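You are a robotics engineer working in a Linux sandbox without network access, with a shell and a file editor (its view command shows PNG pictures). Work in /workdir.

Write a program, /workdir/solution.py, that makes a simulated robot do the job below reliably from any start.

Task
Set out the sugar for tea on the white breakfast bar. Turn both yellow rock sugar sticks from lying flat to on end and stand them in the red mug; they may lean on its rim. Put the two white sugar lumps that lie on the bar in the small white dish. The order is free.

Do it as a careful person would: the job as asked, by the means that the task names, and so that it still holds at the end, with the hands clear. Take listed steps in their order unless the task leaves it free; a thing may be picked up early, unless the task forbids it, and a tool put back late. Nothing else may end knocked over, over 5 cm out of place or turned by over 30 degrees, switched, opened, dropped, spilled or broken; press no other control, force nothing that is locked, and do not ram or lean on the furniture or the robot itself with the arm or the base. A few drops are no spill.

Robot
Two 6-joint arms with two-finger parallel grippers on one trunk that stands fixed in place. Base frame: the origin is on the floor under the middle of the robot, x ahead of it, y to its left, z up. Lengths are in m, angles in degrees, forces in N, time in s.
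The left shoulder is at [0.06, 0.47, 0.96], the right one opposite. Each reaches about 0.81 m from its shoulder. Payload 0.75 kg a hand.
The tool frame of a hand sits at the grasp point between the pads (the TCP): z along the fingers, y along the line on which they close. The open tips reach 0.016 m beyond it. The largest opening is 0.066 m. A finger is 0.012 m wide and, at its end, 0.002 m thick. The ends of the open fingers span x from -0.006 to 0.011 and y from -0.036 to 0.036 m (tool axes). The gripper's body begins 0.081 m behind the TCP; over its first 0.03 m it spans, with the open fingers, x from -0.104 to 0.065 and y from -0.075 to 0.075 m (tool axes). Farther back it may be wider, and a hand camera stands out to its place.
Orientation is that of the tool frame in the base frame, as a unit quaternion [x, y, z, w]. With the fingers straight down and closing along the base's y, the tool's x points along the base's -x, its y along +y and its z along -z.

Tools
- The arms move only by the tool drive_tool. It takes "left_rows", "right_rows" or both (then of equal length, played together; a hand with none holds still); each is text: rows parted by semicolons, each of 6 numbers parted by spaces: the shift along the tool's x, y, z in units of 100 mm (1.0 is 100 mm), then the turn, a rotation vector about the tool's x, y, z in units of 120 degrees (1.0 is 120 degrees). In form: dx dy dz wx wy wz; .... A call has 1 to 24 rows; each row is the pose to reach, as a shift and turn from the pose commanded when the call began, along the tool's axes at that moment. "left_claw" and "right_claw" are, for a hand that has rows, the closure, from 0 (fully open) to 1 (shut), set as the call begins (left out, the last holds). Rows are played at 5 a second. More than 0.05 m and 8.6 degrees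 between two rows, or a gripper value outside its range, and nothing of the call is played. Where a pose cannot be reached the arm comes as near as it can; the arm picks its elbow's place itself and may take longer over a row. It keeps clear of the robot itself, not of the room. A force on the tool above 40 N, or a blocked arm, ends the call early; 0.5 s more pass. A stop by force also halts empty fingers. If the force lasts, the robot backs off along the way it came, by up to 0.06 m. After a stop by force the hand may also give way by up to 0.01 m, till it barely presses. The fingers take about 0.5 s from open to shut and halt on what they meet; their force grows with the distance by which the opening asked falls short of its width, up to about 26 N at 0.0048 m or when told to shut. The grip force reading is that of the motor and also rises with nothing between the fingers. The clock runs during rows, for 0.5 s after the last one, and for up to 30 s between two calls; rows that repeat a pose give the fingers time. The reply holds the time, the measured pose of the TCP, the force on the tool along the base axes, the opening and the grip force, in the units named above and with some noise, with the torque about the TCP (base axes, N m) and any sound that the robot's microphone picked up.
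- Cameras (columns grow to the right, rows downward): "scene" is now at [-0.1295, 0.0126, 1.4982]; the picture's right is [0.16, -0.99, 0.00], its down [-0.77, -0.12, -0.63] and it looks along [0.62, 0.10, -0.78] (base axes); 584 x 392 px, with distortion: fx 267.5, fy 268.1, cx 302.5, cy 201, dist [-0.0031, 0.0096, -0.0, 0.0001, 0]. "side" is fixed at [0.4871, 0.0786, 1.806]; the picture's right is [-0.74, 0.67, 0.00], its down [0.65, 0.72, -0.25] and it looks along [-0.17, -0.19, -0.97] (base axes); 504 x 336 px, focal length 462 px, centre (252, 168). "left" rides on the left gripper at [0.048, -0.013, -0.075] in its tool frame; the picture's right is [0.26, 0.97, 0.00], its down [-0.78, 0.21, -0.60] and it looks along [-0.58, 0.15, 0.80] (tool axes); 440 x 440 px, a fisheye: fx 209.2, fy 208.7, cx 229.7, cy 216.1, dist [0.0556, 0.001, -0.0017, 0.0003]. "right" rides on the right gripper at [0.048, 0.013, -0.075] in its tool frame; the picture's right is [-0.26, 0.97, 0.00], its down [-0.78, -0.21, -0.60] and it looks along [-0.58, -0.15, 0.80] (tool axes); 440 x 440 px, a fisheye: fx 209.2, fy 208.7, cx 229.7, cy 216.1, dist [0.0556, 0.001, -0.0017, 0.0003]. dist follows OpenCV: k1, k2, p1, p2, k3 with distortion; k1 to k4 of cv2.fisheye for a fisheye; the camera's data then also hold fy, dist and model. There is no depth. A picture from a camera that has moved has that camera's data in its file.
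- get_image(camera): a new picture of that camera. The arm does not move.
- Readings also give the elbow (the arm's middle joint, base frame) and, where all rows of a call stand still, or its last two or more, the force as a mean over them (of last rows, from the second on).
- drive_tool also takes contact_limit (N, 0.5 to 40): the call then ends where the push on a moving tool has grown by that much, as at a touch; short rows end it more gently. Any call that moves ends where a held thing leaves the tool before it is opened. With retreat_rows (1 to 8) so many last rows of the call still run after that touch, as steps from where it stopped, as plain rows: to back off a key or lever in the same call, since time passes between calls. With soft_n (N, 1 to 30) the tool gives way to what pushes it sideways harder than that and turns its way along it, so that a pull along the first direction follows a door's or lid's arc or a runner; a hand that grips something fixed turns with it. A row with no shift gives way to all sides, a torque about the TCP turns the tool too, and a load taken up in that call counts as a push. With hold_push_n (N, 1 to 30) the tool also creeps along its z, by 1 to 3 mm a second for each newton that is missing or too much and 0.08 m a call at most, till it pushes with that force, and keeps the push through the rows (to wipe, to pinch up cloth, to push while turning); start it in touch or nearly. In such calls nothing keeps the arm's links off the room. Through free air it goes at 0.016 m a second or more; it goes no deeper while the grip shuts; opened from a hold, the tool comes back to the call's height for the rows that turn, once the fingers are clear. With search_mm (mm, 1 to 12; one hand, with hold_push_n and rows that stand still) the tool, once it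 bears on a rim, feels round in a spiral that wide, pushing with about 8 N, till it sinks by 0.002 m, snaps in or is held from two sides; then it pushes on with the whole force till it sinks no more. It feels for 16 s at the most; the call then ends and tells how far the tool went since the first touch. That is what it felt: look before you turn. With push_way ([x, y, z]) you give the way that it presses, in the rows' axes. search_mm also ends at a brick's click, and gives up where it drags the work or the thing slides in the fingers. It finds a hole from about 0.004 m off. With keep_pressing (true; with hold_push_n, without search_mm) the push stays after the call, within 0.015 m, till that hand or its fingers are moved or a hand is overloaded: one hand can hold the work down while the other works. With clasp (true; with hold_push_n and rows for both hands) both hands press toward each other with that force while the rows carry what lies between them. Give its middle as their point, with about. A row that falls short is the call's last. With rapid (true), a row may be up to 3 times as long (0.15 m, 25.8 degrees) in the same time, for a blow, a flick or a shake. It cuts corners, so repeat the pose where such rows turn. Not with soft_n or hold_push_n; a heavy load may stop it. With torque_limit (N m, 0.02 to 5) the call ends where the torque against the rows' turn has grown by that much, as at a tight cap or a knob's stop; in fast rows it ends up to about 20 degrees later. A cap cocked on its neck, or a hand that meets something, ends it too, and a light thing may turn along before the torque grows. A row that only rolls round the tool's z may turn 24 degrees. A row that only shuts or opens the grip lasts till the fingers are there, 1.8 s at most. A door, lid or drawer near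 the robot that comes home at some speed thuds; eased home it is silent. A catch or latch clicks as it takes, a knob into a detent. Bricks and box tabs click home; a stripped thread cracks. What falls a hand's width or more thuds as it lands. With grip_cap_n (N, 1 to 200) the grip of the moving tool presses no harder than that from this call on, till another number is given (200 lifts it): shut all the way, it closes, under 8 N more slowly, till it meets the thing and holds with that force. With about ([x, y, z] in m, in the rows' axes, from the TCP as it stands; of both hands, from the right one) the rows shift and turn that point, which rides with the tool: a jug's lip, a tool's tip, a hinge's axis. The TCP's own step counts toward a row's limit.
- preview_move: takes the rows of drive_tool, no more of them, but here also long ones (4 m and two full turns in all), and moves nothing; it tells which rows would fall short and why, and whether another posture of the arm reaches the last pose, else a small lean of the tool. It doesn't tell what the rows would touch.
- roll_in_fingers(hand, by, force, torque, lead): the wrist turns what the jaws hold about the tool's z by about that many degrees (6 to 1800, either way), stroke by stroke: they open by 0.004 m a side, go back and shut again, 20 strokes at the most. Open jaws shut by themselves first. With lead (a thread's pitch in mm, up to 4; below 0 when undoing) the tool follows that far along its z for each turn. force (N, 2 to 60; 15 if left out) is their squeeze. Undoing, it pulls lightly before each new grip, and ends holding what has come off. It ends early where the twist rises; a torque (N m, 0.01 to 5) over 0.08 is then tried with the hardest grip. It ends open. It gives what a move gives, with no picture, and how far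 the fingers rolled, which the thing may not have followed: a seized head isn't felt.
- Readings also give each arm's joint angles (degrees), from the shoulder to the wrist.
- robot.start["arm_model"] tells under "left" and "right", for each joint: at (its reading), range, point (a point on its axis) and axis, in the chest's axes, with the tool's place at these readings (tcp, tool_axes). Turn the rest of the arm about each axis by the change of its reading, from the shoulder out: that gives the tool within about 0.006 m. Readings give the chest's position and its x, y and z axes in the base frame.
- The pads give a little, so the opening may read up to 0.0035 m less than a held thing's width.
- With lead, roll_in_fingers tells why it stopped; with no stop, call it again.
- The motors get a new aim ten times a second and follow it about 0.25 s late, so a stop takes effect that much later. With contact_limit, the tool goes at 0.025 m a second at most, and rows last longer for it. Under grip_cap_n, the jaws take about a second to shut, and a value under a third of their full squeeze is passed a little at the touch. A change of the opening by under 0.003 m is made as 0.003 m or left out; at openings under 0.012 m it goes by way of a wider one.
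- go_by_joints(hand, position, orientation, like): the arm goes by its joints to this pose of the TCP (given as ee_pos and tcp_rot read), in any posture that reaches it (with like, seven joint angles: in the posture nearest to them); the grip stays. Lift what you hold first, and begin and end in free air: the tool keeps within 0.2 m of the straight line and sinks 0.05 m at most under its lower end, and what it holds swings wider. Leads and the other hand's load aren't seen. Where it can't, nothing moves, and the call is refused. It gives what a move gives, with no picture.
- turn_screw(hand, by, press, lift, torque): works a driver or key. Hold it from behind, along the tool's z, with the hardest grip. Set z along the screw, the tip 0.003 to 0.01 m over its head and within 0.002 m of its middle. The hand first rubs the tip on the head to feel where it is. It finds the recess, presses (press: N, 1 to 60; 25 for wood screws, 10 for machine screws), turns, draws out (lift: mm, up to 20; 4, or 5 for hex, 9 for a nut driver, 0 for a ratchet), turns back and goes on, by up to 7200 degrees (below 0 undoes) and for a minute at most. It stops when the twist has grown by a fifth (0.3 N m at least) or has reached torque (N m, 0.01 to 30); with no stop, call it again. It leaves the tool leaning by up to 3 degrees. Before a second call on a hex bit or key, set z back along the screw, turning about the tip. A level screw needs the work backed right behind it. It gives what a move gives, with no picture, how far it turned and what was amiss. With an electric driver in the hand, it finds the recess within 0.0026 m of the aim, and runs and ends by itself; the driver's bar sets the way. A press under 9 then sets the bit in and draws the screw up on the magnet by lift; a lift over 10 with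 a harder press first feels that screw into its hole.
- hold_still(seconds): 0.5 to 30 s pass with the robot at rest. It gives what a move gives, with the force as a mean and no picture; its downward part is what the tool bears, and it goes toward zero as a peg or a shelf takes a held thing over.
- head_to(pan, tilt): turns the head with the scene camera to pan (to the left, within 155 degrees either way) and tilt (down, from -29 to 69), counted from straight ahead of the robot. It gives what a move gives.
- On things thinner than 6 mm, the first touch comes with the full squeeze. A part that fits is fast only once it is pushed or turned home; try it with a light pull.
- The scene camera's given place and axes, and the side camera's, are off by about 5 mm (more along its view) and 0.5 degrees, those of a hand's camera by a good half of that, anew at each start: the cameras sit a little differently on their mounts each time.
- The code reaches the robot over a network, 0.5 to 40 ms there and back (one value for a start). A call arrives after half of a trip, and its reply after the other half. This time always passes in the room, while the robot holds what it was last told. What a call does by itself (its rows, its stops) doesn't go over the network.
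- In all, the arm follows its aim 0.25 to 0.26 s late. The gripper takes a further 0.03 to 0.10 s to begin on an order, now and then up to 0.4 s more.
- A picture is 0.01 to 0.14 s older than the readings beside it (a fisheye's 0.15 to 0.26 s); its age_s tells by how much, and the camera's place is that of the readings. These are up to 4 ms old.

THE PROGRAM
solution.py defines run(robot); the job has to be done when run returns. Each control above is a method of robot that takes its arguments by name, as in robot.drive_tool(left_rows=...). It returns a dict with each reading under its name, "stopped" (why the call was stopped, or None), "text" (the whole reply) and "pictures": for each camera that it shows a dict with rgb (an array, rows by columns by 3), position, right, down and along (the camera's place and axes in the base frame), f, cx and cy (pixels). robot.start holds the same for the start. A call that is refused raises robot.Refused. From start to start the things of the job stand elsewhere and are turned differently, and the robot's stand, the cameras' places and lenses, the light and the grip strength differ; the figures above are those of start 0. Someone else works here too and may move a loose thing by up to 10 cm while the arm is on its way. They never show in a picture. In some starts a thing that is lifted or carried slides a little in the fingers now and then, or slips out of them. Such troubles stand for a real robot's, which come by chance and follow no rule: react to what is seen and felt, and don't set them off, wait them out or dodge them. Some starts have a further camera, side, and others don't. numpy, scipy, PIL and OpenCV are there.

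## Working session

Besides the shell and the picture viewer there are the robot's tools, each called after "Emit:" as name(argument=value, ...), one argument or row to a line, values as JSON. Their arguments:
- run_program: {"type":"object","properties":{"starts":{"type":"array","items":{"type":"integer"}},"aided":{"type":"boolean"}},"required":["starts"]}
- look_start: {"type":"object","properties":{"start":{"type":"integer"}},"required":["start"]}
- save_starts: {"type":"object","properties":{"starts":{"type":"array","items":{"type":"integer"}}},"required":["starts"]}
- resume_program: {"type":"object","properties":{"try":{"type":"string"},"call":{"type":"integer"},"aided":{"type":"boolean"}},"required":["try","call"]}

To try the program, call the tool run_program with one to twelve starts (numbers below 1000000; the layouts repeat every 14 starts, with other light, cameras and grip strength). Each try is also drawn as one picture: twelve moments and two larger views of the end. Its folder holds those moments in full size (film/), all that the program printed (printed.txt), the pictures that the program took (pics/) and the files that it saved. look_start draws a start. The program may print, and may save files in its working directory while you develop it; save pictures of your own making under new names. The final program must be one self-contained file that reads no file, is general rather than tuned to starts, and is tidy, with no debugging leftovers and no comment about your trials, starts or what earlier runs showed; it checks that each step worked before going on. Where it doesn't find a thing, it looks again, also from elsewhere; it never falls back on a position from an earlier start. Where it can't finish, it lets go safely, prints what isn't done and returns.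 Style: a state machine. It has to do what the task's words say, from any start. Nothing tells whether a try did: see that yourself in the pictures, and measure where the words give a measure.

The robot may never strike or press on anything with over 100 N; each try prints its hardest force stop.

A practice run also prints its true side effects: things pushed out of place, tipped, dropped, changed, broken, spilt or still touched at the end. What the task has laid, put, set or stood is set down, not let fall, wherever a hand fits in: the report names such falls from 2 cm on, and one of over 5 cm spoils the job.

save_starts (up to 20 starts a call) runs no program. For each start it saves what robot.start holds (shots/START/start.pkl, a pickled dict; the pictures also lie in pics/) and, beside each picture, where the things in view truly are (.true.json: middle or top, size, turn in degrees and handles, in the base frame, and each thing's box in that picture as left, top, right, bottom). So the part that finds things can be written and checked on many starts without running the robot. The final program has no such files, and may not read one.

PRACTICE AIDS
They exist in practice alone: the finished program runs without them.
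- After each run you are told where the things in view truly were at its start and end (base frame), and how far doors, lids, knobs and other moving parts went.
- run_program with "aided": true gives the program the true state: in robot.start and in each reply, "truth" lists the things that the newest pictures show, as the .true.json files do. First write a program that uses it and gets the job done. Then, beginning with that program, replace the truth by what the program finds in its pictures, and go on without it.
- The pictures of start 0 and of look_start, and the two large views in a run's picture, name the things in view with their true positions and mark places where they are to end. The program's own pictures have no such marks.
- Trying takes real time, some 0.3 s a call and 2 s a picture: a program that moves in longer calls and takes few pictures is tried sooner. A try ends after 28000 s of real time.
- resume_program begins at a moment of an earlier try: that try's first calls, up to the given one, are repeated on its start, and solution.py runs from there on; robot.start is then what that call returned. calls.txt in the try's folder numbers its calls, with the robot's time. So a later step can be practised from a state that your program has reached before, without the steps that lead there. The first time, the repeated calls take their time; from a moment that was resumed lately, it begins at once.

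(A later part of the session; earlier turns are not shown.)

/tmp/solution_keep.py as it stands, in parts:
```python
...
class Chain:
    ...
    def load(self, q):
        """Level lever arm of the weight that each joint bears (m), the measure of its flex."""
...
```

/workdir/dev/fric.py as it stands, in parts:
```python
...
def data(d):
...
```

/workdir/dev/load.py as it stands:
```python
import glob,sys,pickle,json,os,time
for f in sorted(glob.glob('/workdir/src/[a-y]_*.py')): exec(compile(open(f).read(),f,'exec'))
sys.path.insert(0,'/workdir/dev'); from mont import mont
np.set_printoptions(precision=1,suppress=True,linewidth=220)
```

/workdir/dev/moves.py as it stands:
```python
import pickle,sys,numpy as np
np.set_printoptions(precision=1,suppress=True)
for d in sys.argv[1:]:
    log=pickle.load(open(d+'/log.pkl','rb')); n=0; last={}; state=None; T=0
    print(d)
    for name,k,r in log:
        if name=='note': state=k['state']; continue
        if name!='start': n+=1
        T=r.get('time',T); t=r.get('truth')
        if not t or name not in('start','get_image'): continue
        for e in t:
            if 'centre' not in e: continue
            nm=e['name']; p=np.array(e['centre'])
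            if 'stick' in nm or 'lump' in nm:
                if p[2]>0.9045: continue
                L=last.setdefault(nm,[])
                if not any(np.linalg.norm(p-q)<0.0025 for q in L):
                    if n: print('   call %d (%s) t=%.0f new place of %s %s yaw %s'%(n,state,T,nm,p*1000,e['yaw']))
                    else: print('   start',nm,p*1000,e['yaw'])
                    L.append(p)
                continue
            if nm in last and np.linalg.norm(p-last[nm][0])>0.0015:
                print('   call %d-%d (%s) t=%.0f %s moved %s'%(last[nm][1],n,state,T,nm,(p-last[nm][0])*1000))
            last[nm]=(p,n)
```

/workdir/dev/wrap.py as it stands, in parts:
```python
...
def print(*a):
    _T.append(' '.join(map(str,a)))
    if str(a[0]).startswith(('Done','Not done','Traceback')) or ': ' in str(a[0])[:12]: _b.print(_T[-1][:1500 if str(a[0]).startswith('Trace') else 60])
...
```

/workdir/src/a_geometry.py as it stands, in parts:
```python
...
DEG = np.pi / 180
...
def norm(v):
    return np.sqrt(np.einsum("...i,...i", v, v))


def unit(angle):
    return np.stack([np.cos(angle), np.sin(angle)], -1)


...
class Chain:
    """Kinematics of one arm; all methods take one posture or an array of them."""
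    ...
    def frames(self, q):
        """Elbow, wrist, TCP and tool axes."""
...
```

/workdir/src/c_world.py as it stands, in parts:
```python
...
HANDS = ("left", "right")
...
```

View /tmp/m.png

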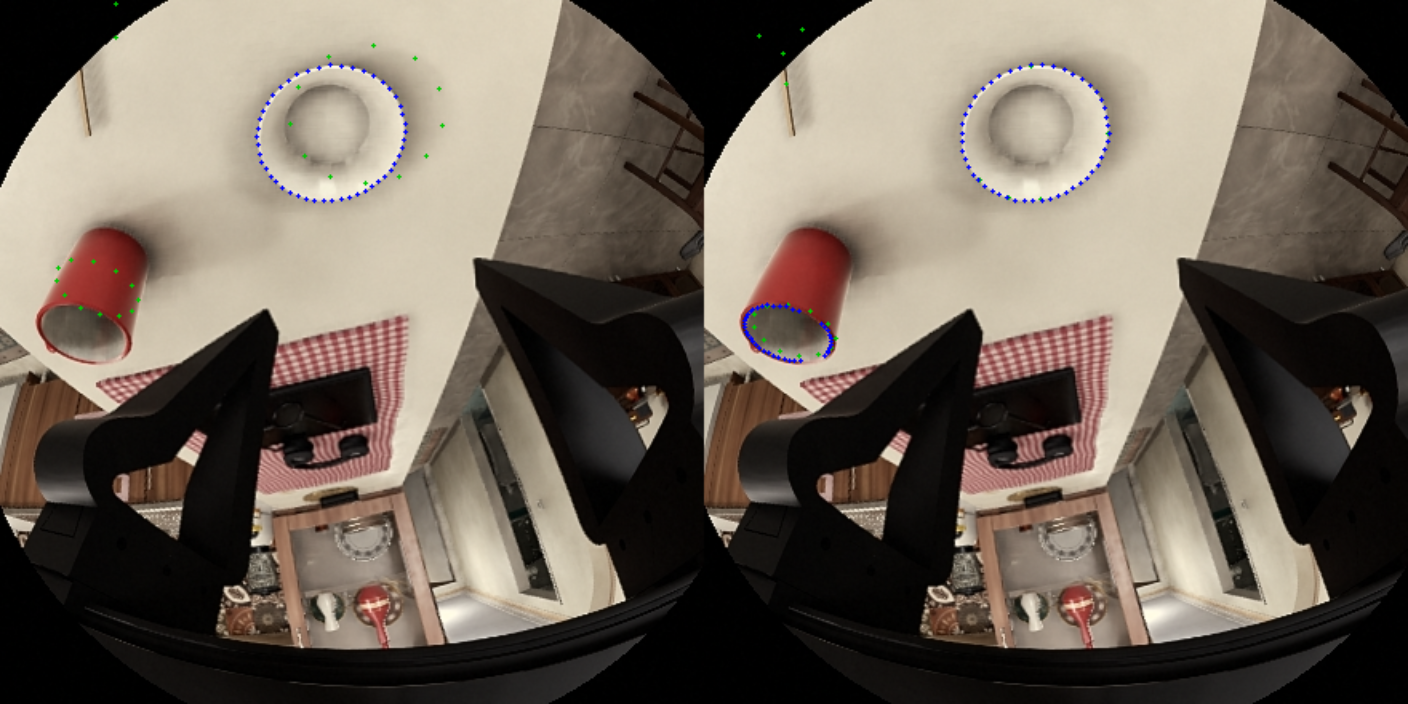

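```bash
cd /workdir && cut -c1-230 runs/015_start1/trace.txt | head -120; python3 dev/moves.py runs/015_start1
```

```text
 5 surv h mdllss 2.6 [('mug', [670, -144]), ('dish', [693, 78]), ('lump', [450, 134]), ('lump', [472, 53]), ('stick', [532, -139]), ('stick', [464, -32])]
 plan 2 ('left', 9.2, True) 4.7s
 plan 3 ('left', 9.1, True) 4.7s
 plan 4 ('right', 1.6, True) 2.9s
 plan 5 ('right', 8.7, False) 5.4s
[5 t=9] inspect left 3
 7 insp l -d---- 5.2 
 9 insp l --ll-s 3.5 
 11 gras l --ll-s 1.6 
 15 down c9.6  tilt 20 left [ 0.6 -0.3 -0.4] lag [-1  0  0] side 1
 20 gras l --lH-s 0.5 
 23 carr l -?-H-- 0.0 
 26 carr l -d-Hs- 1.0 
 29 set_ l ---H-- 0.0 
 35 down c9.6  tilt 60 left [ 0.1  0.8 -2.1] lag [3 0 0] side 1
[38 t=94] confirm left 3
 40 conf l -d-H-- 0.4 
   holds [[15, -8]]
 plan 2 ('left', 9.9, True) 5.5s
 plan 4 ('right', 1.6, True) 2.9s
 plan 5 ('right', 9.0, False) 5.5s
[42 t=102] inspect right 4
 44 insp r m--H-- 2.7 
 47 insp r -dlHs- 5.4 
 49 gras r ---Hs- 0.7 
 53 down c1.7  tilt 25 left [ 0.9  0.1 -0.6] lag [ 1 -2 -1] side 1
   refit [-2.7  0.  -1.3] 0
 58 gras r ---HH- 0.0 
 62 carr r m--HH- 0.2 
   holds []
 65 set_ r ---HH- 0.0 
 76 down c1.7  tilt 65 left [ 0.   0.3 -1.3] lag [ 5  1  0 -1  1  1  1  0] side 1
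[80 t=190] confirm right 4
 82 conf r m--HH- 1.4 
   holds [[9, 12, 3, 6]]
 plan 2 ('left', 9.7, True) 5.9s
 plan 5 ('right', 11.3, False) 4.9s
[84 t=199] inspect left 2
 86 insp l --lHHs 0.2 
 88 gras l --lHH- 0.6 
 94 down c9.8  tilt 20 left [-0.2  0.2 -0.9] lag [ 1  1 -2] side 2
 99 gras l --HHH- 0.0 
 102 carr l -dHHH- 1.1 
 105 set_ l --HHH- 0.0 
 110 down c9.4  tilt 55 left [-0.4 -0.4 -1.5] lag [1 1] side 1
[113 t=262] confirm left 2
   !! call 114 drive_tool STOPPED stopped in row 3 (left hand): the force on the tool passed its limit at 40 N (the readings are from after the stop); the commanded pose is now the measured one | 
confirm: stopped in row 3 (left hand): the force on the tool passed its limit at 40 N (the readings are from after the stop); the commanded pose is now the measured one
[115 t=264] recover left 2
   !! call 117 drive_tool STOPPED stopped in row 4 (left hand): the force on the tool passed its limit at 40 N (the readings are from after the stop); the commanded pose is now the measured one | 
survey: stopped in row 4 (left hand): the force on the tool passed its limit at 40 N (the readings are from after the stop); the commanded pose is now the measured one
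[118 t=268] recover left 2
   !! call 120 drive_tool STOPPED stopped in row 4 (left hand): the force on the tool passed its limit at 40 N (the readings are from after the stop); the commanded pose is now the measured one | 
survey: stopped in row 4 (left hand): the force on the tool passed its limit at 40 N (the readings are from after the stop); the commanded pose is now the measured one
[121 t=272] recover left 2
   !! call 123 drive_tool STOPPED stopped in row 4 (left hand): the force on the tool passed its limit at 40 N (the readings are from after the stop); the commanded pose is now the measured one | 
survey: stopped in row 4 (left hand): the force on the tool passed its limit at 40 N (the readings are from after the stop); the commanded pose is now the measured one
[124 t=276] recover left 2
   !! call 126 drive_tool STOPPED stopped in row 4 (left hand): the force on the tool passed its limit at 40 N (the readings are from after the stop); the commanded pose is now the measured one | 
survey: stopped in row 4 (left hand): the force on the tool passed its limit at 40 N (the readings are from after the stop); the commanded pose is now the measured one
[127 t=280] recover left 2
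   !! call 129 drive_tool STOPPED stopped in row 5 (left hand): the force on the tool passed its limit at 40 N (the readings are from after the stop); the commanded pose is now the measured one | 
survey: stopped in row 5 (left hand): the force on the tool passed its limit at 40 N (the readings are from after the stop); the commanded pose is now the measured one
[130 t=285] recover left 2
   !! call 131 drive_tool STOPPED stopped in row 5 (left hand): the force on the tool passed its limit at 40 N (the readings are from after the stop); the commanded pose is now the measured one | 
survey: stopped in row 5 (left hand): the force on the tool passed its limit at 40 N (the readings are from after the stop); the commanded pose is now the measured one
[132 t=287] recover left 2
   !! call 133 drive_tool STOPPED stopped in row 5 (left hand): the force on the tool passed its limit at 40 N (the readings are from after the stop); the commanded pose is now the measured one | 
survey: stopped in row 5 (left hand): the force on the tool passed its limit at 40 N (the readings are from after the stop); the commanded pose is now the measured one
[134 t=290] recover left 2
   !! call 136 drive_tool STOPPED stopped in row 8 (left hand): the force on the tool passed its limit at 40 N (the readings are from after the stop); the commanded pose is now the measured one | 
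survey: stopped in row 8 (left hand): the force on the tool passed its limit at 40 N (the readings are from after the stop); the commanded pose is now the measured one
[137 t=295] recover left 2
   !! call 138 drive_tool STOPPED stopped in row 4 (left hand): the force on the tool passed its limit at 40 N (the readings are from after the stop); the commanded pose is now the measured one | 
survey: stopped in row 4 (left hand): the force on the tool passed its limit at 40 N (the readings are from after the stop); the commanded pose is now the measured one
[139 t=297] recover left 2
   !! call 140 drive_tool STOPPED stopped in row 5 (left hand): the force on the tool passed its limit at 40 N (the readings are from after the stop); the commanded pose is now the measured one | 
survey: stopped in row 5 (left hand): the force on the tool passed its limit at 40 N (the readings are from after the stop); the commanded pose is now the measured one
[141 t=300] recover left 2
   !! call 143 drive_tool STOPPED stopped in row 9 (left hand): the force on the tool passed its limit at 40 N (the readings are from after the stop); the commanded pose is now the measured one | 
survey: stopped in row 9 (left hand): the force on the tool passed its limit at 40 N (the readings are from after the stop); the commanded pose is now the measured one
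[144 t=306] recover left 2
   !! call 145 drive_tool STOPPED stopped in row 5 (left hand): the force on the tool passed its limit at 40 N (the readings are from after the stop); the commanded pose is now the measured one | 
survey: stopped in row 5 (left hand): the force on the tool passed its limit at 40 N (the readings are from after the stop); the commanded pose is now the measured one
[146 t=308] recover left 2
   !! call 148 drive_tool STOPPED stopped in row 11 (left hand): the force on the tool passed its limit at 40 N (the readings are from after the stop); the commanded pose is now the measured one | 
survey: stopped in row 11 (left hand): the force on the tool passed its limit at 40 N (the readings are from after the stop); the commanded pose is now the measured one
[149 t=315] recover left 2
   !! call 150 drive_tool STOPPED stopped in row 4 (left hand): the force on the tool passed its limit at 40 N (the readings are from after the stop); the commanded pose is now the measured one | 
survey: stopped in row 4 (left hand): the force on the tool passed its limit at 40 N (the readings are from after the stop); the commanded pose is now the measured one
[151 t=317] recover left 2
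   !! call 153 drive_tool STOPPED stopped in row 8 (left hand): the force on the tool passed its limit at 40 N (the readings are from after the stop); the commanded pose is now the measured one | 
survey: stopped in row 8 (left hand): the force on the tool passed its limit at 40 N (the readings are from after the stop); the commanded pose is now the measured one
[154 t=323] recover left 2
   !! call 155 drive_tool STOPPED stopped in row 6 (left hand): the force on the tool passed its limit at 40 N (the readings are from after the stop); the commanded pose is now the measured one | 
survey: stopped in row 6 (left hand): the force on the tool passed its limit at 40 N (the readings are from after the stop); the commanded pose is now the measured one
[156 t=326] recover left 2
   !! call 158 drive_tool STOPPED stopped in row 8 (left hand): the force on the tool passed its limit at 40 N (the readings are from after the stop); the commanded pose is now the measured one | 
survey: stopped in row 8 (left hand): the force on the tool passed its limit at 40 N (the readings are from after the stop); the commanded pose is now the measured one
[159 t=331] recover left 2
   !! call 161 drive_tool STOPPED stopped in row 11 (left hand): the force on the tool passed its limit at 40 N (the readings are from after the stop); the commanded pose is now the measured one | 
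survey: stopped in row 11 (left hand): the force on the tool passed its limit at 40 N (the readings are from after the stop); the commanded pose is now the measured one
[162 t=338] recover left 2
   !! call 164 drive_tool STOPPED stopped in row 11 (left hand): the force on the tool passed its limit at 40 N (the readings are from after the stop); the commanded pose is now the measured one | 
survey: stopped in row 11 (left hand): the force on the tool passed its limit at 40 N (the readings are from after the stop); the commanded pose is now the measured one
[165 t=345] recover left 2
   !! call 167 drive_tool STOPPED stopped in row 10 (left hand): the force on the tool passed its limit at 40 N (the readings are from after the stop); the commanded pose is now the measured one | 
survey: stopped in row 10 (left hand): the force on the tool passed its limit at 40 N (the readings are from after the stop); the commanded pose is now the measured one
[168 t=352] recover left 2
   !! call 170 drive_tool STOPPED stopped in row 11 (left hand): the force on the tool passed its limit at 40 N (the readings are from after the stop); the commanded pose is now the measured one | 
survey: stopped in row 11 (left hand): the force on the tool passed its limit at 40 N (the readings are from after the stop); the commanded pose is now the measured one
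[171 t=359] recover left 2
   !! call 173 drive_tool STOPPED stopped in row 10 (left hand): the force on the tool passed its limit at 40 N (the readings are from after the stop); the commanded pose is now the measured one | 
survey: stopped in row 10 (left hand): the force on the tool passed its limit at 40 N (the readings are from after the stop); the commanded pose is now the measured one
[174 t=365] recover left 2
   !! call 176 drive_tool STOPPED stopped in row 12 (left hand): the force on the tool passed its limit at 40 N (the readings are from after the stop); the commanded pose is now the measured one | 
survey: stopped in row 12 (left hand): the force on the tool passed its limit at 40 N (the readings are from after the stop); the commanded pose is now the measured one
[177 t=372] recover left 2
   !! call 179 drive_tool STOPPED stopped in row 12 (left hand): the force on the tool passed its limit at 40 N (the readings are from after the stop); the commanded pose is now the measured one | 
survey: stopped in row 12 (left hand): the force on the tool passed its limit at 40 N (the readings are from after the stop); the commanded pose is now the measured one
runs/015_start1
   start rock sugar stick [ 497. -132.  903.] -88.0
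   start rock sugar stick [504. -22. 903.] 94.0
   start sugar lump [453. 141. 902.] 79.0
   start sugar lump [475.  60. 902.] 172.0
   call 220 (set_down) t=461 new place of rock sugar stick [ 426. -100.  903.] yaw 48.0
   call 239-251 (set_down) t=522 mug moved [-2. -2.  0.]
```

```bash
cd /workdir && OMP_NUM_THREADS=1 python3 dev/steps.py runs/015_start1 105 190 | cut -c1-200; cut -c1-160 runs/015_start1/trace.txt | sed -n '130,200p' | grep -v "STOPPED\|^survey: st\|recover"
```

```text
106 t253.4 tip [695.1  82.4 937.6] row [ -0.9  -0.2 -17.1] F [0.2, -1.1, 5.7] open 18.4 q [31.  52.7 42.9  0.7 30.  -2.1] {}
107 t255.2 tip [694.9  82.9 926. ] row [ -1.   -0.7 -12.3] F [6.4, -4.1, 6.6] open 18.4 q [31.  53.  44.9  0.8 27.7 -2.2] {'dish1': 9.5, 'lump3': 14.6}
108 t256.1 tip [693.7  82.7 922.6] row [-1.9 -1.4 -2. ] F [-6.2, 5.1, 2.0] open 18.4 q [31.1 53.  45.3 -0.1 27.4 -1.4] {'dish1': 6.3, 'lump3': 12.7}
109 t257.1 tip [693.4  82.  922.9] row [2.7 1.2 5.9] F [-21.9, 11.0, -1.1] open 18.4 q [31.1 53.1 44.9  0.4 27.9 -1.7] {'dish1': 6.6, 'lump3': 12.6}
110 t258.0 tip [693.8  82.4 923.2] row [1.  1.1 1.6] F [-25.5, 15.1, -2.6] open 18.4 q [31.1 53.1 45.   0.6 27.7 -2.1] {'dish1': 6.9, 'lump3': 12.8}
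112 t260.7 tip [693.4  82.4 923.1] row [0. 0. 0.] F [-12.9, 8.1, -0.8] open 26.5 q [31.  53.1 44.9  0.8 28.  -2.3] {'dish1': 5.9, 'lump3': 14.7}
113 t262.4 tip [694.8  83.7 959.2] row [-0.   2.6 67.3] F [-5.3, 3.1, -9.3] open 26.5 q [31.  52.1 39.9 -0.1 33.9 -1.6] {}
114 t263.6 tip [692.6  84.8 964.3] row [-32.7  34.9  50.8] F [-26.4, 15.1, -5.4] open 65.9 q [31.  51.1 40.9  0.1 33.9 -1.8] {}
115 t264.3 tip [692.5  84.9 958.6] row go_by_joints F [3.9, -2.4, 5.2] open 65.9 q [31.  51.4 41.2 -0.2 33.7 -1.7] {}
116 t266.1 tip [692.7  86.4 973.3] row [-0.4  0.6 36.5] F [-19.1, 13.0, -7.0] open 65.9 q [31.  51.5 37.9 -0.7 37.4 -1.7] {}
117 t267.3 tip [689.8  89.6 969.2] row [-393.8  359.7  138.8] F [-29.2, 18.8, -5.3] open 65.9 q [31.  50.3 40.6 -1.2 36.3 -1.4] {}
118 t268.1 tip [689.3  89.6 962.8] row go_by_joints F [0.1, -0.1, 5.4] open 65.9 q [31.  50.7 40.7 -1.2 36.5 -1.5] {}
119 t270.0 tip [688.5  90.8 970.9] row [ 0.2 -0.3 26.2] F [-21.1, 13.8, -7.1] open 65.9 q [31.  50.8 38.6 -1.5 39.2 -2.1] {}
120 t271.3 tip [683.8  94.2 977. ] row [-416.   377.8  168.6] F [-30.7, 18.3, -5.9] open 65.9 q [31.1 49.  40.7 -1.8 39.4 -2. ] {}
121 t272.0 tip [683.9  94.3 971.3] row go_by_joints F [-0.9, 0.7, 3.6] open 65.9 q [31.  49.5 40.6 -1.8 39.5 -2.1] {}
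122 t274.0 tip [684.1  94.5 987.8] row [ 1.4 -0.5 23.8] F [-31.2, 19.4, -6.4] open 65.9 q [31.1 50.  36.3 -2.  43.5 -2.6] {}
123 t275.3 tip [681.6  97.5 989.4] row [-389.4  354.3  129.7] F [-30.2, 17.8, -7.0] open 65.9 q [31.  48.8 38.1 -2.2 43.2 -2.5] {}
124 t276.1 tip [681.4  96.9 984. ] row go_by_joints F [-0.6, -0.1, 5.0] open 65.9 q [31.  49.3 37.9 -2.  43.4 -2.6] {}
125 t278.2 tip [ 682.1   96.8 1003.2] row [ 0.7 -0.7 26.1] F [-31.2, 18.6, -8.9] open 65.9 q [31.1 50.3 32.3 -2.1 48.  -3.1] {}
126 t279.6 tip [ 680.9   97.8 1003.2] row [-336.7  287.7   88.6] F [-28.3, 16.8, -8.5] open 65.9 q [31.1 50.1 32.4 -2.1 48.4 -3.2] {}
127 t280.3 tip [681.   98.  997.6] row go_by_joints F [-0.6, 0.7, 4.5] open 65.9 q [31.1 50.3 32.9 -2.3 48.1 -3. ] {}
128 t282.9 tip [ 681.9   99.1 1015.4] row [ 0.1  0.4 26.3] F [-22.8, 14.4, -6.8] open 65.9 q [31.1 52.2 25.9 -2.5 53.3 -3.2] {}
129 t284.4 tip [ 678.8  101.7 1019.8] row [-251.   203.7   56.4] F [-29.7, 17.7, -9.7] open 65.9 q [31.  50.9 27.3 -2.6 53.6 -3.3] {}
130 t285.2 tip [ 678.5  101.7 1013.7] row go_by_joints F [1.2, -0.8, 4.7] open 65.9 q [31.1 51.1 27.9 -2.7 53.3 -3.3] {}
131 t286.7 tip [ 676.2  104.  1012. ] row [-272.6  222.5   70.3] F [-25.2, 14.8, -9.7] open 65.9 q [31.  50.6 28.5 -2.8 54.  -3.3] {}
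132 t287.4 tip [ 676.1  104.1 1007. ] row go_by_joints F [3.4, -1.5, 5.2] open 65.9 q [31.1 51.1 28.4 -2.9 54.3 -3.3] {}
133 t288.9 tip [ 672.8  107.2 1007. ] row [-289.1  237.4   77.5] F [-27.6, 16.9, -8.5] open 65.9 q [31.1 49.5 31.1 -3.2 53.7 -3.4] {}
134 t289.7 tip [ 672.9  107.3 1001.3] row go_by_joints F [0.8, 0.5, 3.9] open 65.9 q [31.1 49.9 31.2 -3.3 53.8 -3.3] {}
135 t292.6 tip [ 672.5  107.9 1020.6] row [-0.3  0.3 25. ] F [-22.8, 13.9, -6.0] open 65.9 q [31.1 53.3 20.7 -3.2 61.2 -4.1] {}
136 t294.7 tip [ 667.7  111.3 1017.3] row [-157.8  158.5   35.1] F [-21.1, 13.3, -9.0] open 65.9 q [31.  49.9 27.5 -3.3 58.6 -3.8] {}
137 t295.4 tip [ 667.9  110.9 1010.9] row go_by_joints F [-9.0, 5.7, -1.2] open 65.9 q [31.  50.2 28.  -3.1 58.3 -3.9] {}
138 t296.7 tip [ 666.3  112.2 1008.4] row [-281.8  230.6   71.6] F [-23.7, 14.5, -9.0] open 65.9 q [31.  49.9 28.6 -3.3 58.5 -3.8] {}
139 t297.4 tip [ 665.9  112.3 1003. ] row go_by_joints F [4.1, -3.2, 6.2] open 65.9 q [31.  50.3 28.7 -3.1 58.7 -3.9] {}
140 t298.9 tip [ 663.2  114.2 1005.2] row [-284.   231.8   76.8] F [-29.9, 18.1, -8.6] open 65.9 q [31.1 49.4 29.9 -3.3 58.9 -3.6] {}
141 t299.6 tip [ 663.4  113.9 1000.1] row go_by_joints F [5.0, -2.8, 7.0] open 65.9 q [31.1 49.7 30.  -3.3 58.8 -3.8] {}
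142 t303.0 tip [ 663.1  115.2 1017.7] row [-0.2 -0.3 25.6] F [-19.1, 11.3, -5.6] open 65.9 q [31.  53.3 19.5 -3.2 66.  -4. ] {}
143 t305.4 tip [ 656.8  118.7 1012.3] row [-133.5  134.2   28.7] F [-25.1, 16.7, -10.0] open 65.9 q [31.1 49.5 27.3 -3.3 63.2 -3.6] {}
144 t306.1 tip [ 656.9  118.8 1007.6] row go_by_joints F [4.1, -2.2, 5.6] open 65.9 q [31.1 49.7 27.6 -3.5 63.1 -3.5] {}
145 t307.7 tip [653.3 121.8 998. ] row [-273.1  222.3   76.3] F [-1.4, 0.7, -0.3] open 65.9 q [31.  49.  30.1 -3.5 62.9 -3.4] {}
146 t308.4 tip [652.9 122.  993.4] row go_by_joints F [5.7, -3.8, 7.6] open 65.9 q [31.  49.3 30.2 -3.5 63.  -3.5] {}
147 t311.6 tip [ 651.6  122.2 1004.6] row [-1.1 -0.2 19.1] F [-14.6, 8.9, -2.2] open 65.9 q [31.1 54.7 17.  -3.5 72.1 -4.2] {}
148 t314.3 tip [ 645.5  126.8 1006.2] row [-101.9  102.9   28.2] F [-28.6, 16.7, -10.3] open 65.9 q [31.  48.7 28.2 -3.3 67.1 -4. ] {}
149 t315.1 tip [ 645.4  127.2 1001.2] row go_by_joints F [6.2, -3.5, 7.0] open 65.9 q [31.  48.7 28.9 -3.5 66.8 -4. ] {}
150 t316.4 tip [643.5 128.  996.3] row [-286.6  237.    80.9] F [-7.6, 4.3, -3.3] open 65.9 q [31.  48.4 30.3 -3.4 66.5 -4. ] {}
151 t317.1 tip [643.4 128.2 989.4] row go_by_joints F [-15.1, 9.9, -3.7] open 65.9 q [31.  48.7 30.6 -3.4 66.4 -3.9] {}
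152 t320.3 tip [ 642.2  128.9 1006.9] row [-0.5 -0.3 21.7] F [-24.1, 15.1, -6.3] open 65.9 q [31.  51.4 22.  -3.3 72.6 -4. ] {}
153 t322.4 tip [636.6 133.2 993.5] row [-179.4  177.1   38.8] F [-1.5, -0.4, 0.3] open 65.9 q [31.  49.1 28.3 -3.6 70.7 -4. ] {}
154 t323.2 tip [635.6 133.4 987. ] row go_by_joints F [-7.5, 4.3, -0.1] open 65.9 q [31.  49.3 29.  -3.5 70.5 -4. ] {}
155 t324.8 tip [630.3 136.9 975.1] row [-278.3  230.9   93.4] F [-26.8, 16.4, -9.2] open 65.9 q [31.  48.4 32.3 -3.6 70.1 -4. ] {}
156 t325.5 tip [629.8 137.1 969.9] row go_by_joints F [2.3, -1.6, 5.2] open 65.9 q [31.1 49.1 31.6 -3.6 70.7 -3.9] {}
157 t328.4 tip [628.6 138.  977.3] row [-1.  -0.3 14. ] F [-4.9, 2.6, 0.5] open 65.9 q [31.1 53.4 21.4 -3.6 78.3 -4.5] {}
158 t330.6 tip [622.7 141.1 971.2] row [-165.9  130.8   54.6] F [-7.2, 5.2, -3.7] open 65.9 q [31.1 49.9 29.1 -3.6 75.1 -4. ] {}
159 t331.4 tip [622.5 141.1 964.1] row go_by_joints F [-11.8, 6.6, -1.6] open 65.9 q [31.1 50.3 29.5 -3.5 74.8 -4.1] {}
160 t334.7 tip [621.3 141.7 980.3] row [-0.6 -0.5 19.2] F [-17.3, 10.8, -4.2] open 65.9 q [31.1 54.6 17.7 -3.3 82.8 -4.8] {}
161 t337.5 tip [612.1 147.1 970.7] row [-110.5   87.1   40.1] F [-21.1, 12.6, -8.1] open 65.9 q [31.1 49.2 29.6 -3.3 78.2 -4.2] {}
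162 t338.2 tip [612.1 147.3 966.7] row go_by_joints F [4.3, -3.1, 6.1] open 65.9 q [31.1 49.5 29.6 -3.5 78.2 -4.1] {}
163 t341.8 tip [610.2 148.6 977.8] row [-1.3  0.1 17.7] F [-19.2, 11.5, -5.3] open 65.9 q [31.1 53.1 20.1 -3.5 85.2 -4.4] {}
164 t344.4 tip [602.3 153.8 963.6] row [-131.8  104.1   42. ] F [-24.6, 14.5, -8.5] open 65.9 q [31.1 48.9 30.5 -3.5 80.9 -3.9] {}
165 t345.1 tip [602.2 153.9 959.4] row go_by_joints F [-1.1, 0.5, 3.6] open 65.9 q [31.1 49.1 30.8 -3.5 80.7 -4.1] {}
166 t348.3 tip [600.5 155.  964.2] row [-0.9 -0.2 11.9] F [-13.5, 9.4, -3.1] open 65.9 q [31.1 53.7 20.7 -3.6 88.1 -4.8] {}
167 t350.8 tip [593.  159.9 958.6] row [-145.7  116.1   52.9] F [-27.5, 17.0, -9.4] open 65.9 q [31.1 49.9 28.9 -3.7 85.2 -4.5] {}
168 t351.5 tip [592.1 160.4 953.8] row go_by_joints F [1.3, -0.8, 5.3] open 65.9 q [31.1 50.1 29.3 -3.7 85.1 -4.5] {}
169 t355.1 tip [589.7 162.  963.4] row [-1.9  0.4 15.7] F [6.0, -3.6, 6.0] open 65.9 q [31.2 54.4 18.8 -3.8 92.8 -5. ] {}
170 t357.8 tip [580.8 167.3 949.2] row [-114.9   91.3   42. ] F [-22.2, 13.6, -8.3] open 65.9 q [31.2 49.8 30.1 -3.8 88.2 -4.5] {}
171 t358.6 tip [580.8 167.4 944.3] row go_by_joints F [-3.8, 2.7, 2.7] open 65.9 q [31.2 50.3 30.  -3.8 88.3 -4.6] {}
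172 t361.7 tip [578.1 168.9 948.4] row [-0.8 -0.1 11.3] F [8.9, -5.7, 5.1] open 65.9 q [31.2 55.4 19.2 -3.9 96.2 -5.2] {}
173 t364.2 tip [569.4 176.1 947.5] row [-129.5  132.5   63.1] F [18.6, -10.3, 7.6] open 65.9 q [31.1 50.1 29.5 -3.9 92.5 -5.1] {}
174 t365.0 tip [568.3 176.6 943.4] row go_by_joints F [6.6, -4.0, 8.0] open 65.9 q [31.1 50.2 29.9 -3.8 92.5 -5.1] {}
175 t368.1 tip [566.7 177.5 955.8] row [-1.9  0.3 17.5] F [-16.8, 10.6, -4.1] open 65.9 q [ 31.1  55.1  17.8  -3.9 100.8  -5.7] {}
176 t371.0 tip [557.3 186.6 961.3] row [-103.2  103.8   57.1] F [-22.1, 12.8, -9.3] open 65.9 q [30.7 47.9 30.7 -3.8 95.9 -5. ] {}
177 t371.8 tip [556.7 186.8 956.4] row go_by_joints F [7.3, -4.3, 7.1] open 65.9 q [30.8 48.3 30.8 -3.9 96.  -5. ] {}
178 t374.9 tip [556.1 186.9 973.5] row [-1.1 -0.2 20.4] F [-21.1, 12.9, -7.5] open 65.9 q [ 30.8  52.3  19.7  -3.9 103.4  -5.3] {}
179 t377.9 tip [546.4 192.3 968.7] row [-130.1  101.5   50.3] F [-10.1, 6.0, -3.0] open 65.9 q [30.8 46.4 31.9 -3.7 98.2 -4.7] {}
180 t378.6 tip [546.5 192.6 965.2] row go_by_joints F [-0.8, -0.8, 4.4] open 65.9 q [30.8 46.8 32.  -3.7 98.2 -4.7] {}
181 t381.5 tip [544.4 193.4 981.1] row [-0.9  0.2 20.2] F [-18.1, 11.5, -5.0] open 65.9 q [ 30.9  51.8  19.1  -4.  107.2  -5.3] {}
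182 t384.7 tip [534.7 199.8 979.2] row [-122.2   95.3   46.1] F [0.3, -0.1, -0.1] open 65.9 q [ 30.8  44.5  33.5  -3.9 100.7  -4.8] {}
183 t385.4 tip [534.8 199.8 976. ] row go_by_joints F [1.4, -1.1, 6.4] open 65.9 q [ 30.8  44.9  33.4  -3.9 100.8  -4.7] {}
184 t388.4 tip [534.4 199.5 993.5] row [-0.2 -0.2 22.7] F [-22.1, 13.7, -9.4] open 65.9 q [ 30.8  48.1  23.9  -3.9 107.3  -5.4] {}
185 t390.6 tip [528.3 203.9 992.4] row [-197.8  163.3   67. ] F [9.2, -6.2, 4.8] open 65.9 q [ 30.8  43.5  32.7  -3.9 103.1  -4.8] {}
186 t391.4 tip [528.1 203.6 990. ] row go_by_joints F [6.7, -2.3, 8.3] open 65.9 q [ 30.8  43.8  32.6  -3.9 103.3  -4.8] {}
187 t394.7 tip [ 527.5  203.7 1010. ] row [-0.9 -0.3 24.7] F [-21.5, 12.6, -8.2] open 65.9 q [ 30.8  47.8  21.   -4.1 110.9  -5.2] {}
188 t400.1 tip [ 387.7  322.7 1052.7] row [-175.4   81.8   24.5] F [13.8, -7.5, 8.3] open 65.9 q [25.2 -3.4 92.8 -2.3 84.8  5.2] {}
189 t402.4 tip [ 253.5  499.3 1131.3] row [-212.3   92.2   29.3] F [2.3, -1.7, -9.2] open 65.9 q [-13.  -39.9 109.2   4.4  93.1  -5.4] {}
 192 insp r --HHHs 1.1 
 194 gras r --HHHs 0.7 
 201 down c11.4 RELAY tilt 25 left [ 0.2  0.9 -1.7] lag [ 1 -1  4] side 2
   refit [-2.7  0.   1.3] 0
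 206 gras r --HHHH 0.0 
 209 set_ r --HHHH 0.0 
 215 down c9.5 RELAY tilt 25 left [ 0.   0.1 -0.9] lag [6 1 1 0 1] side 1
 plan 5 ('right', 4.0, True) 6.1s
[220 t=461] inspect right 5
 222 insp r --HHHs 0.3 
 224 gras r --HHHs 0.5 
 228 down c4.0  tilt 30 left [ 0.1 -0.6  0.3] lag [0 1 0] side 1
 233 gras r --HHHH 0.0 
   refit [-1.2  0.   2.1] -2
 236 carr r m-HHHH 0.6 
   holds [[9, 12, 3, 6]]
 239 set_ r --HHHH 0.0 
 250 down c4.4  tilt 63 left [ 0.3  0.4 -1. ] lag [ 3  2  1  1  0 -2  1  1] side 2
[254 t=525] confirm right 5
 256 conf r m-HHHH 1.9 
   holds [[9, 12, 3, 6]]
 258 conf r m-HHHH 0.6 
   holds [[9, 9, 9, 9]]
 260 conf r mdHHHH 2.1 
   holds [[15, 12, -1, 8]]
[262 t=540] search  5
 264 sear r --HHHL 0.0 
 267 sear l --HHHL 0.0 
 270 sear r --HHHL 0.0 
 272 sear r --HHHL 0.0 
 275 sear l -dHHHL 0.4 
 278 sear r --HHHL 0.0 
 280 sear r m-HHHL 1.0 
 283 sear l -dHHHL 0.2 
 286 sear r m-HHHL 0.4 
[286 t=608] review right 5
[287 t=613] confirm left 
 289 conf l -dHHHL 0.4 
   holds [[-8, 5], [16, -8]]
[291 t=624] search  
 293 sear r --HHHL 0.0 
 295 sear r --HHHL 0.0 
 297 sear r --HHHL 0.0 
 299 sear r --HHHL 0.0 
 302 sear l --HHHL 0.0 
 304 sear l -dHHHL 0.1 
 307 sear r --HHHL 0.0 
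 309 sear r --HHHL 0.0 
 311 sear r --HHHL 0.0 
 313 sear r --HHHL 0.0 
 316 sear l -dHHHL 0.5 
 319 sear r --HHHL 0.0 
 321 sear r m-HHHL 0.7 
 324 sear l -dHHHL 0.3 
 327 sear r --HHHL 0.0 
[327 t=716] review right 
[327 t=716] confirm right 
 329 conf r m-HHHL 0.8 
   holds [[9, 9, 1, 7]]
 331 conf r m-HHHL 0.6 
   holds [[9, 9, 9, 9]]
 333 conf r mdHHHL 0.9 
   holds [[12, 12, 5, 8], [-9, -12, -9, -12]]
Done: both sticks stand in the mug and both lumps lie in the dish.
t 731.7
```

```bash
cd /workdir && cat dev/fric.py; python3 - <<'E'
import pickle
log=pickle.load(open('runs/015_start1/log.pkl','rb'))
calls=[e for e in log if e[0] not in('note','start')]
for i in (113,114): print(calls[i][0],calls[i][1]); print(calls[i][2]['text'][:1500])
print(log[0][2]['arm_model']['left'])
E
```

```text
exec(open('/workdir/dev/load.py').read())
def data(d):
    log=pickle.load(open(d+'/log.pkl','rb')); start=log[0][2]
    W=World({h:Chain(start['arm_model'][h],start['chest position']) for h in HANDS})
    class R: pass
    R.start=start
    arms={h:Arm(R,W,h) for h in HANDS}; n=0; out=[]; hold=False
    for name,k,r in log:
        if name=='note': hold=k['hold'] is not None; continue
        if name=='start': continue
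        n+=1
        if name=='get_image': continue
        for h,a in arms.items():
            old=a.read; a.take(r)
            if name=='go_by_joints' and k['hand']==h: a.command=(np.array(k['position']),Rotation.from_quat(k['orientation']).as_matrix())
            if h+'_rows' in k:
                rows=np.array([x.split() for x in k[h+'_rows'].split(';')],float); pos,ax=a.command
                P=pos+rows[:,:3]@ax.T/10; A=ax@Rotation.from_rotvec(rows[:,3:]*120*DEG).as_matrix()
                Q=a.model.joints(P,A,a.read); q0=a.model.joints(pos,ax,a.read); a.command=P[-1],A[-1]
                if r['stopped']: a.command=a.read_pose; continue
                Q=np.r_[[q0],Q]
                if len(rows)>=2 and np.abs(rows[-1]-rows[-2]).max()<1e-9: out.append(dict(n=n,h=h,Q=Q,old=old,read=a.read,lever=a.model.lever(a.read),F=r[h+'_contact_force']))
    return out
if __name__=='__main__':
  import matplotlib; matplotlib.use('Agg'); import matplotlib.pyplot as plt
drive_tool {'left_rows': '0.05724 0.00864 0.00987 -0.00033 0.00562 0.00013;0.03757 0.01507 -0.03313 0.00014 0.00401 0.00038;0.01099 0.02693 -0.11424 0.00109 0.00351 0.00054;-0.02314 0.04780 -0.22799 0.00139 0.00363 0.00052;-0.07445 0.07908 -0.39698 0.00175 0.00378 0.00054;-0.12553 0.11167 -0.57396 0.00212 0.00473 0.00053;-0.15002 0.12884 -0.66878 0.00237 0.00597 0.00051;-0.15002 0.12884 -0.66878 0.00237 0.00597 0.00051;-0.15002 0.12884 -0.66878 0.00237 0.00597 0.00051', 'left_claw': 0.0}
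time: 263.6
left_ee_pos: [0.6879, 0.0929, 0.9749]
left_tcp_rot: [0.251, 0.854, -0.115, 0.44]
left_contact_force: [-26.4, 15.1, -5.4]
left_wrist_torque: [-0.11, -0.4, 0.01]
left_grip_width: 0.0659
left_finger_force: 0.0
left_joint angles: [31.0, 51.0, 0.0, 41.0, 0.0, 33.8, -1.8]
left_elbow: [0.2919, 0.3311, 1.1019]
right_ee_pos: [0.246, -0.5009, 1.1442]
right_tcp_rot: [0.117, 0.982, 0.024, 0.148]
right_contact_force: [0.3, -0.2, 0.5]
right_wrist_torque: [0.02, 0.0, 0.0]
right_grip_width: 0.0656
right_finger_force: 0.1
right_joint angles: [-14.8, -40.4, 0.0, 109.3, 5.0, 94.5, -0.1]
right_elbow: [-0.0843, -0.4322, 1.2272]
left joints allow a turn about the tool's z of: [170.0, -170.0]
chest position: [0.0, -0.0, 0.9601]
chest axes: [[1.0, 0.0, 0.0], [0.0, 1.0, 0.0], [0.0, 0.0, 1.0]]
head pan, tilt: [-0.1, 45.0]
stops so far: 1, the hardest at 40 N
stopped in row 3 (left hand): the force on the tool passed its limit at 40 N (the readings are from after the stop); the commanded pose is now the measured one
go_by_joints {'hand': 'left', 'position': [0.6879, 0.0929, 0.9749], 'like': [30.977095503722015, 51.05657294804117, 0.0, 40.94208323918911, 0.07112345720973123, 33.874672193660835, -1.8189867313408243], 'orientation': [0.2511077483410172, 0.8543666019252135, -0.11504936676978872, 0.4401888815539742]}
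time: 264.3
left_ee_pos: [0.6878, 0.0929, 0.9693]
left_tcp_rot: [0.252, 0.856, -0.113, 0.438]
left_contact_force: [3.9, -2.4, 5.2]
left_wrist_torque: [0.02, -0.15, -0.04]
left_grip_width: 0.0659
left_finger_force: 0.1
left_joint angles: [31.0, 51.4, 0.0, 41.1, -0.1, 33.9, -1.8]
left_elbow: [0.2933, 0.3302, 1.101]
right_ee_pos: [0.246, -0.5009, 1.1442]
right_tcp_rot: [0.117, 0.982, 0.024, 0.148]
right_contact_force: [1.3, -0.4, 0.5]
right_wrist_torque: [0.0, -0.01, -0.02]
right_grip_width: 0.0656
right_finger_force: 0.0
right_joint angles: [-14.8, -40.4, 0.0, 109.3, 5.0, 94.5, -0.1]
right_elbow: [-0.0843, -0.4322, 1.2272]
chest position: [0.0, -0.0, 0.9601]
chest axes: [[1.0, 0.0, 0.0], [0.0, 1.0, 0.0], [0.0, 0.0, 1.0]]
head pan, tilt: [-0.1, 45.0]
stops so far: 1, the hardest at 40 N
{'at': [59.87, 12.8, 0.0, 63.2, 0.03, 104.64, 59.79], 'range': [[-175.0, 175.0], [-104.0, 70.0], [0.0, 0.0], [2.0, 178.0], [-175.0, 175.0], [-105.0, 126.0], [-175.0, 175.0]], 'point': [[0.06, 0.47, -0.048], [0.06, 0.47, 0.0], [0.06, 0.47, 0.0], [0.1225, 0.3623, 0.2794], [0.2199, 0.1945, 0.3277], [0.2686, 0.1105, 0.3519], [0.268, 0.1115, 0.2472]], 'axis': [[0.0, 0.0, -1.0], [0.8649, 0.502, 0.0], [0.0, 0.0, 0.0], [0.8649, 0.502, 0.0], [-0.4871, 0.8392, -0.2419], [0.8649, 0.5019, -0.0004], [0.006, -0.0095, 0.9999]], 'slides': [False, False, False, False, False, False, False], 'tcp': [0.2675, 0.1124, 0.1522], 'tool_axes': [[-1.0, 0.0007, 0.0052], [0.0008, 1.0, 0.0095], [-0.0052, 0.0095, -0.9999]]}
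```

```bash
cd /workdir && cat > dev/force.py <<'E'
src=open('/workdir/dev/fric.py').read().split("if __name__")[0]; exec(src)
D=[]
for d in sys.argv[1:]:
    log=pickle.load(open(d+'/log.pkl','rb')); start=log[0][2]
    ch={h:Chain(start['arm_model'][h],start['chest position']) for h in HANDS}
    for o in data(d):
        c=ch[o['h']]; q=o['read']; e=(o['Q'][-1]-q)/DEG
        if np.isnan(e).any(): continue
        F=np.array(o['F']); out=unit(c.sign*q[0]); el,wr,pos,ax=c.frames(q)
        D.append((q/DEG,e,np.array([F[:2]@out,F[2]]),(o['Q'][-1]-o['Q'][0])/DEG,d,o['n'],np.array([[(p-c.shoulder)[:2]@out,(p-c.shoulder)[2]] for p in (el,wr,pos)])))
print(len(D),c.crook/DEG,c.upper,c.fore,c.hand)
q=np.array([x[0] for x in D]); e=np.array([x[1] for x in D]); F=np.array([x[2] for x in D]); P=np.array([x[6] for x in D])
for lo,hi in [(15,25),(25,35),(35,42),(42,48),(48,55),(55,65),(65,80),(80,100)]:
    m=(q[:,2]>lo)&(q[:,2]<=hi)
    if m.sum()<8: print(lo,hi,m.sum()); continue
    A=np.c_[e[m][:,[1,2,4]],np.ones(m.sum())]; s=np.linalg.lstsq(A,F[m],rcond=None)[0]
    print(lo,hi,m.sum(),'radial',s[:,0],'z',s[:,1],'rms',np.sqrt(((A@s-F[m])**2).mean(0)),'e1',np.percentile(e[m,1],[3,97]),'e2',np.percentile(e[m,2],[3,97]),'e4',np.percentile(e[m,4],[3,97]),'Fmax',norm(F[m]).max().round())
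pickle.dump(D,open('/tmp/force.pkl','wb'))
E
OMP_NUM_THREADS=1 python3 dev/force.py runs/013* runs/014* runs/015*
```

```text
1619 11.222274884318889 0.3058621421490407 0.3000162828914458 0.19970943893566975
15 25 15 radial [-85.  -39.8   4.8 -92.4] z [-30.4 -17.1  -3.4 -31.9] rms [8.1 2.9] e1 [-0.8  2. ] e2 [-5.9 -0.2] e4 [-0.2  3. ] Fmax 29.0
25 35 15 radial [-13.4 -13.3 -32.3 -33.8] z [ 5.5  3.3 -6.5  3.1] rms [12.1  3.1] e1 [-1.5  0.5] e2 [-2.8  0.4] e4 [-0.7  1.2] Fmax 39.0
35 42 49 radial [ -9.5  20.4  18.  -11.2] z [ 0.1  5.   2.7 -1.4] rms [15.3  6.6] e1 [-3.1  0.7] e2 [-1.3  1.2] e4 [-1.1  0.7] Fmax 39.0
42 48 181 radial [ -9.2  19.6  19.8 -11.1] z [ 0.4  6.9  4.7 -1.8] rms [11.4  4.9] e1 [-2.7  0.5] e2 [-1.2  1.2] e4 [-1.   0.4] Fmax 36.0
48 55 327 radial [-8.2 19.1 16.2 -6. ] z [ 1.   8.4  4.6 -0.4] rms [11.1  4.8] e1 [-2.5  0.7] e2 [-0.9  1.3] e4 [-1.   0.4] Fmax 33.0
55 65 275 radial [-8.5 19.8 12.6 -3.1] z [0.7 9.7 4.7 0.8] rms [9.5 4.2] e1 [-2.3  0.7] e2 [-0.8  1.1] e4 [-0.9  0.4] Fmax 30.0
65 80 198 radial [-7.2 17.9 12.1 -0.2] z [1.1 8.5 2.4 1.6] rms [7.5 4. ] e1 [-2.3  0.8] e2 [-0.9  0.9] e4 [-0.9  0.3] Fmax 25.0
80 100 238 radial [-5.7 16.5  5.9 -0.4] z [ 2.5  9.1 -0.5  1.2] rms [4.8 3.2] e1 [-1.8  0.8] e2 [-0.8  0.9] e4 [-0.9  0.4] Fmax 24.0
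```

```bash
cd /workdir && export OMP_NUM_THREADS=1; RAW=1 python3 dev/pics.py runs/015_start1 256 258 260 329 331 333; cat dev/t_conf.py
```

```text
sys_argv=__import__('sys').argv
src=open('/workdir/dev/dataset.py').read().split("if __name__")[0]; exec(src)
from PIL import Image
crops=[]
for d in sys.argv[1:]:
    prev=None
    for W,v,k,nxt,truth,way,arms in views_of(d):
        if v.hand and (k['state']=='confirm' and prev=='confirm' or os.environ.get('ALL')):
          W.x=nxt['x'].copy(); W.set_camera(v,W.x)
          for t in ([W.dish,W.mug] if os.environ.get('ALL') else [W.dish if k['piece']<4 else W.mug]):
            if t.place!='bar' or not W.in_view(v,t) or v.slant(W.foot(t)+UP*LEVELS[t.kind])>1.15 or k['hold']: continue
            p=W.foot(t)+UP*(0.01 if t is W.dish else 0.09); uv=v.project(p); r=int(0.075/v.grain(p)*(1 if t is W.dish else 0.9))
            im=cv2.getRectSubPix(v.raw,(2*r,2*r),tuple(map(float,uv))); im=cv2.resize(im,(200,200),interpolation=cv2.INTER_CUBIC)
            def px(P): return tuple(np.round(((v.project(P)-uv)*100/r+100)*8).astype(int).tolist())
            t0=time.time()
            if t is W.mug:
                F=find_standing(v,W.foot(t)); txt=''
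                for f in F:
                    a,b,c=W.foot(t)+f; cv2.line(im,px(b),px(c),(0,0,255),1,cv2.LINE_AA,3); cv2.circle(im,px(b),24,(0,255,255),1,cv2.LINE_AA,3)
                    T=[np.array(e['centre']) for e in truth or [] if kind_of(e)=='stick']; M=[true_xy(e)[0] for e in truth or [] if kind_of(e)=='mug']
                    if T and M: txt+=' %s l%.0f'%((min(T,key=lambda q:norm(q-(a+c)/2))[:2]-M[0]-(f[0]+f[2])[:2]/2).dot(1000).round().astype(int),np.degrees(np.arccos(min(1,(c-a)[2]/STICK_LENGTH))))
            else:
                F=[s for s in find_lumps(v,W.xy(t),0.02,W.bar_z+DISH_FLOOR,None,False)]; txt=' '.join('%.2f%s'%(s.score,'' if s.sure else '?') for s in F)
                for s in F: cv2.circle(im,px(at_height(s.xy,W.bar_z+DISH_FLOOR+LUMP_HEIGHT)),24,(255,0,0),1,cv2.LINE_AA,3)
            cv2.putText(im,'%s:%d g%.1f s%.1f %.2fs'%(d.split('start')[-1],k['n'],v.grain(p)*1000,v.slant(p),time.time()-t0),(1,10),0,0.4,(0,160,0),1,cv2.LINE_AA)
            cv2.putText(im,txt,(1,195),0,0.4,(0,0,200),1,cv2.LINE_AA); crops.append(im)
        prev=k['state']
crops+=[crops[0]*0]*(-len(crops)%8)
Image.fromarray(np.vstack([np.hstack(crops[i:i+8]) for i in range(0,len(crops),8)])).save('/tmp/m.png')
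```

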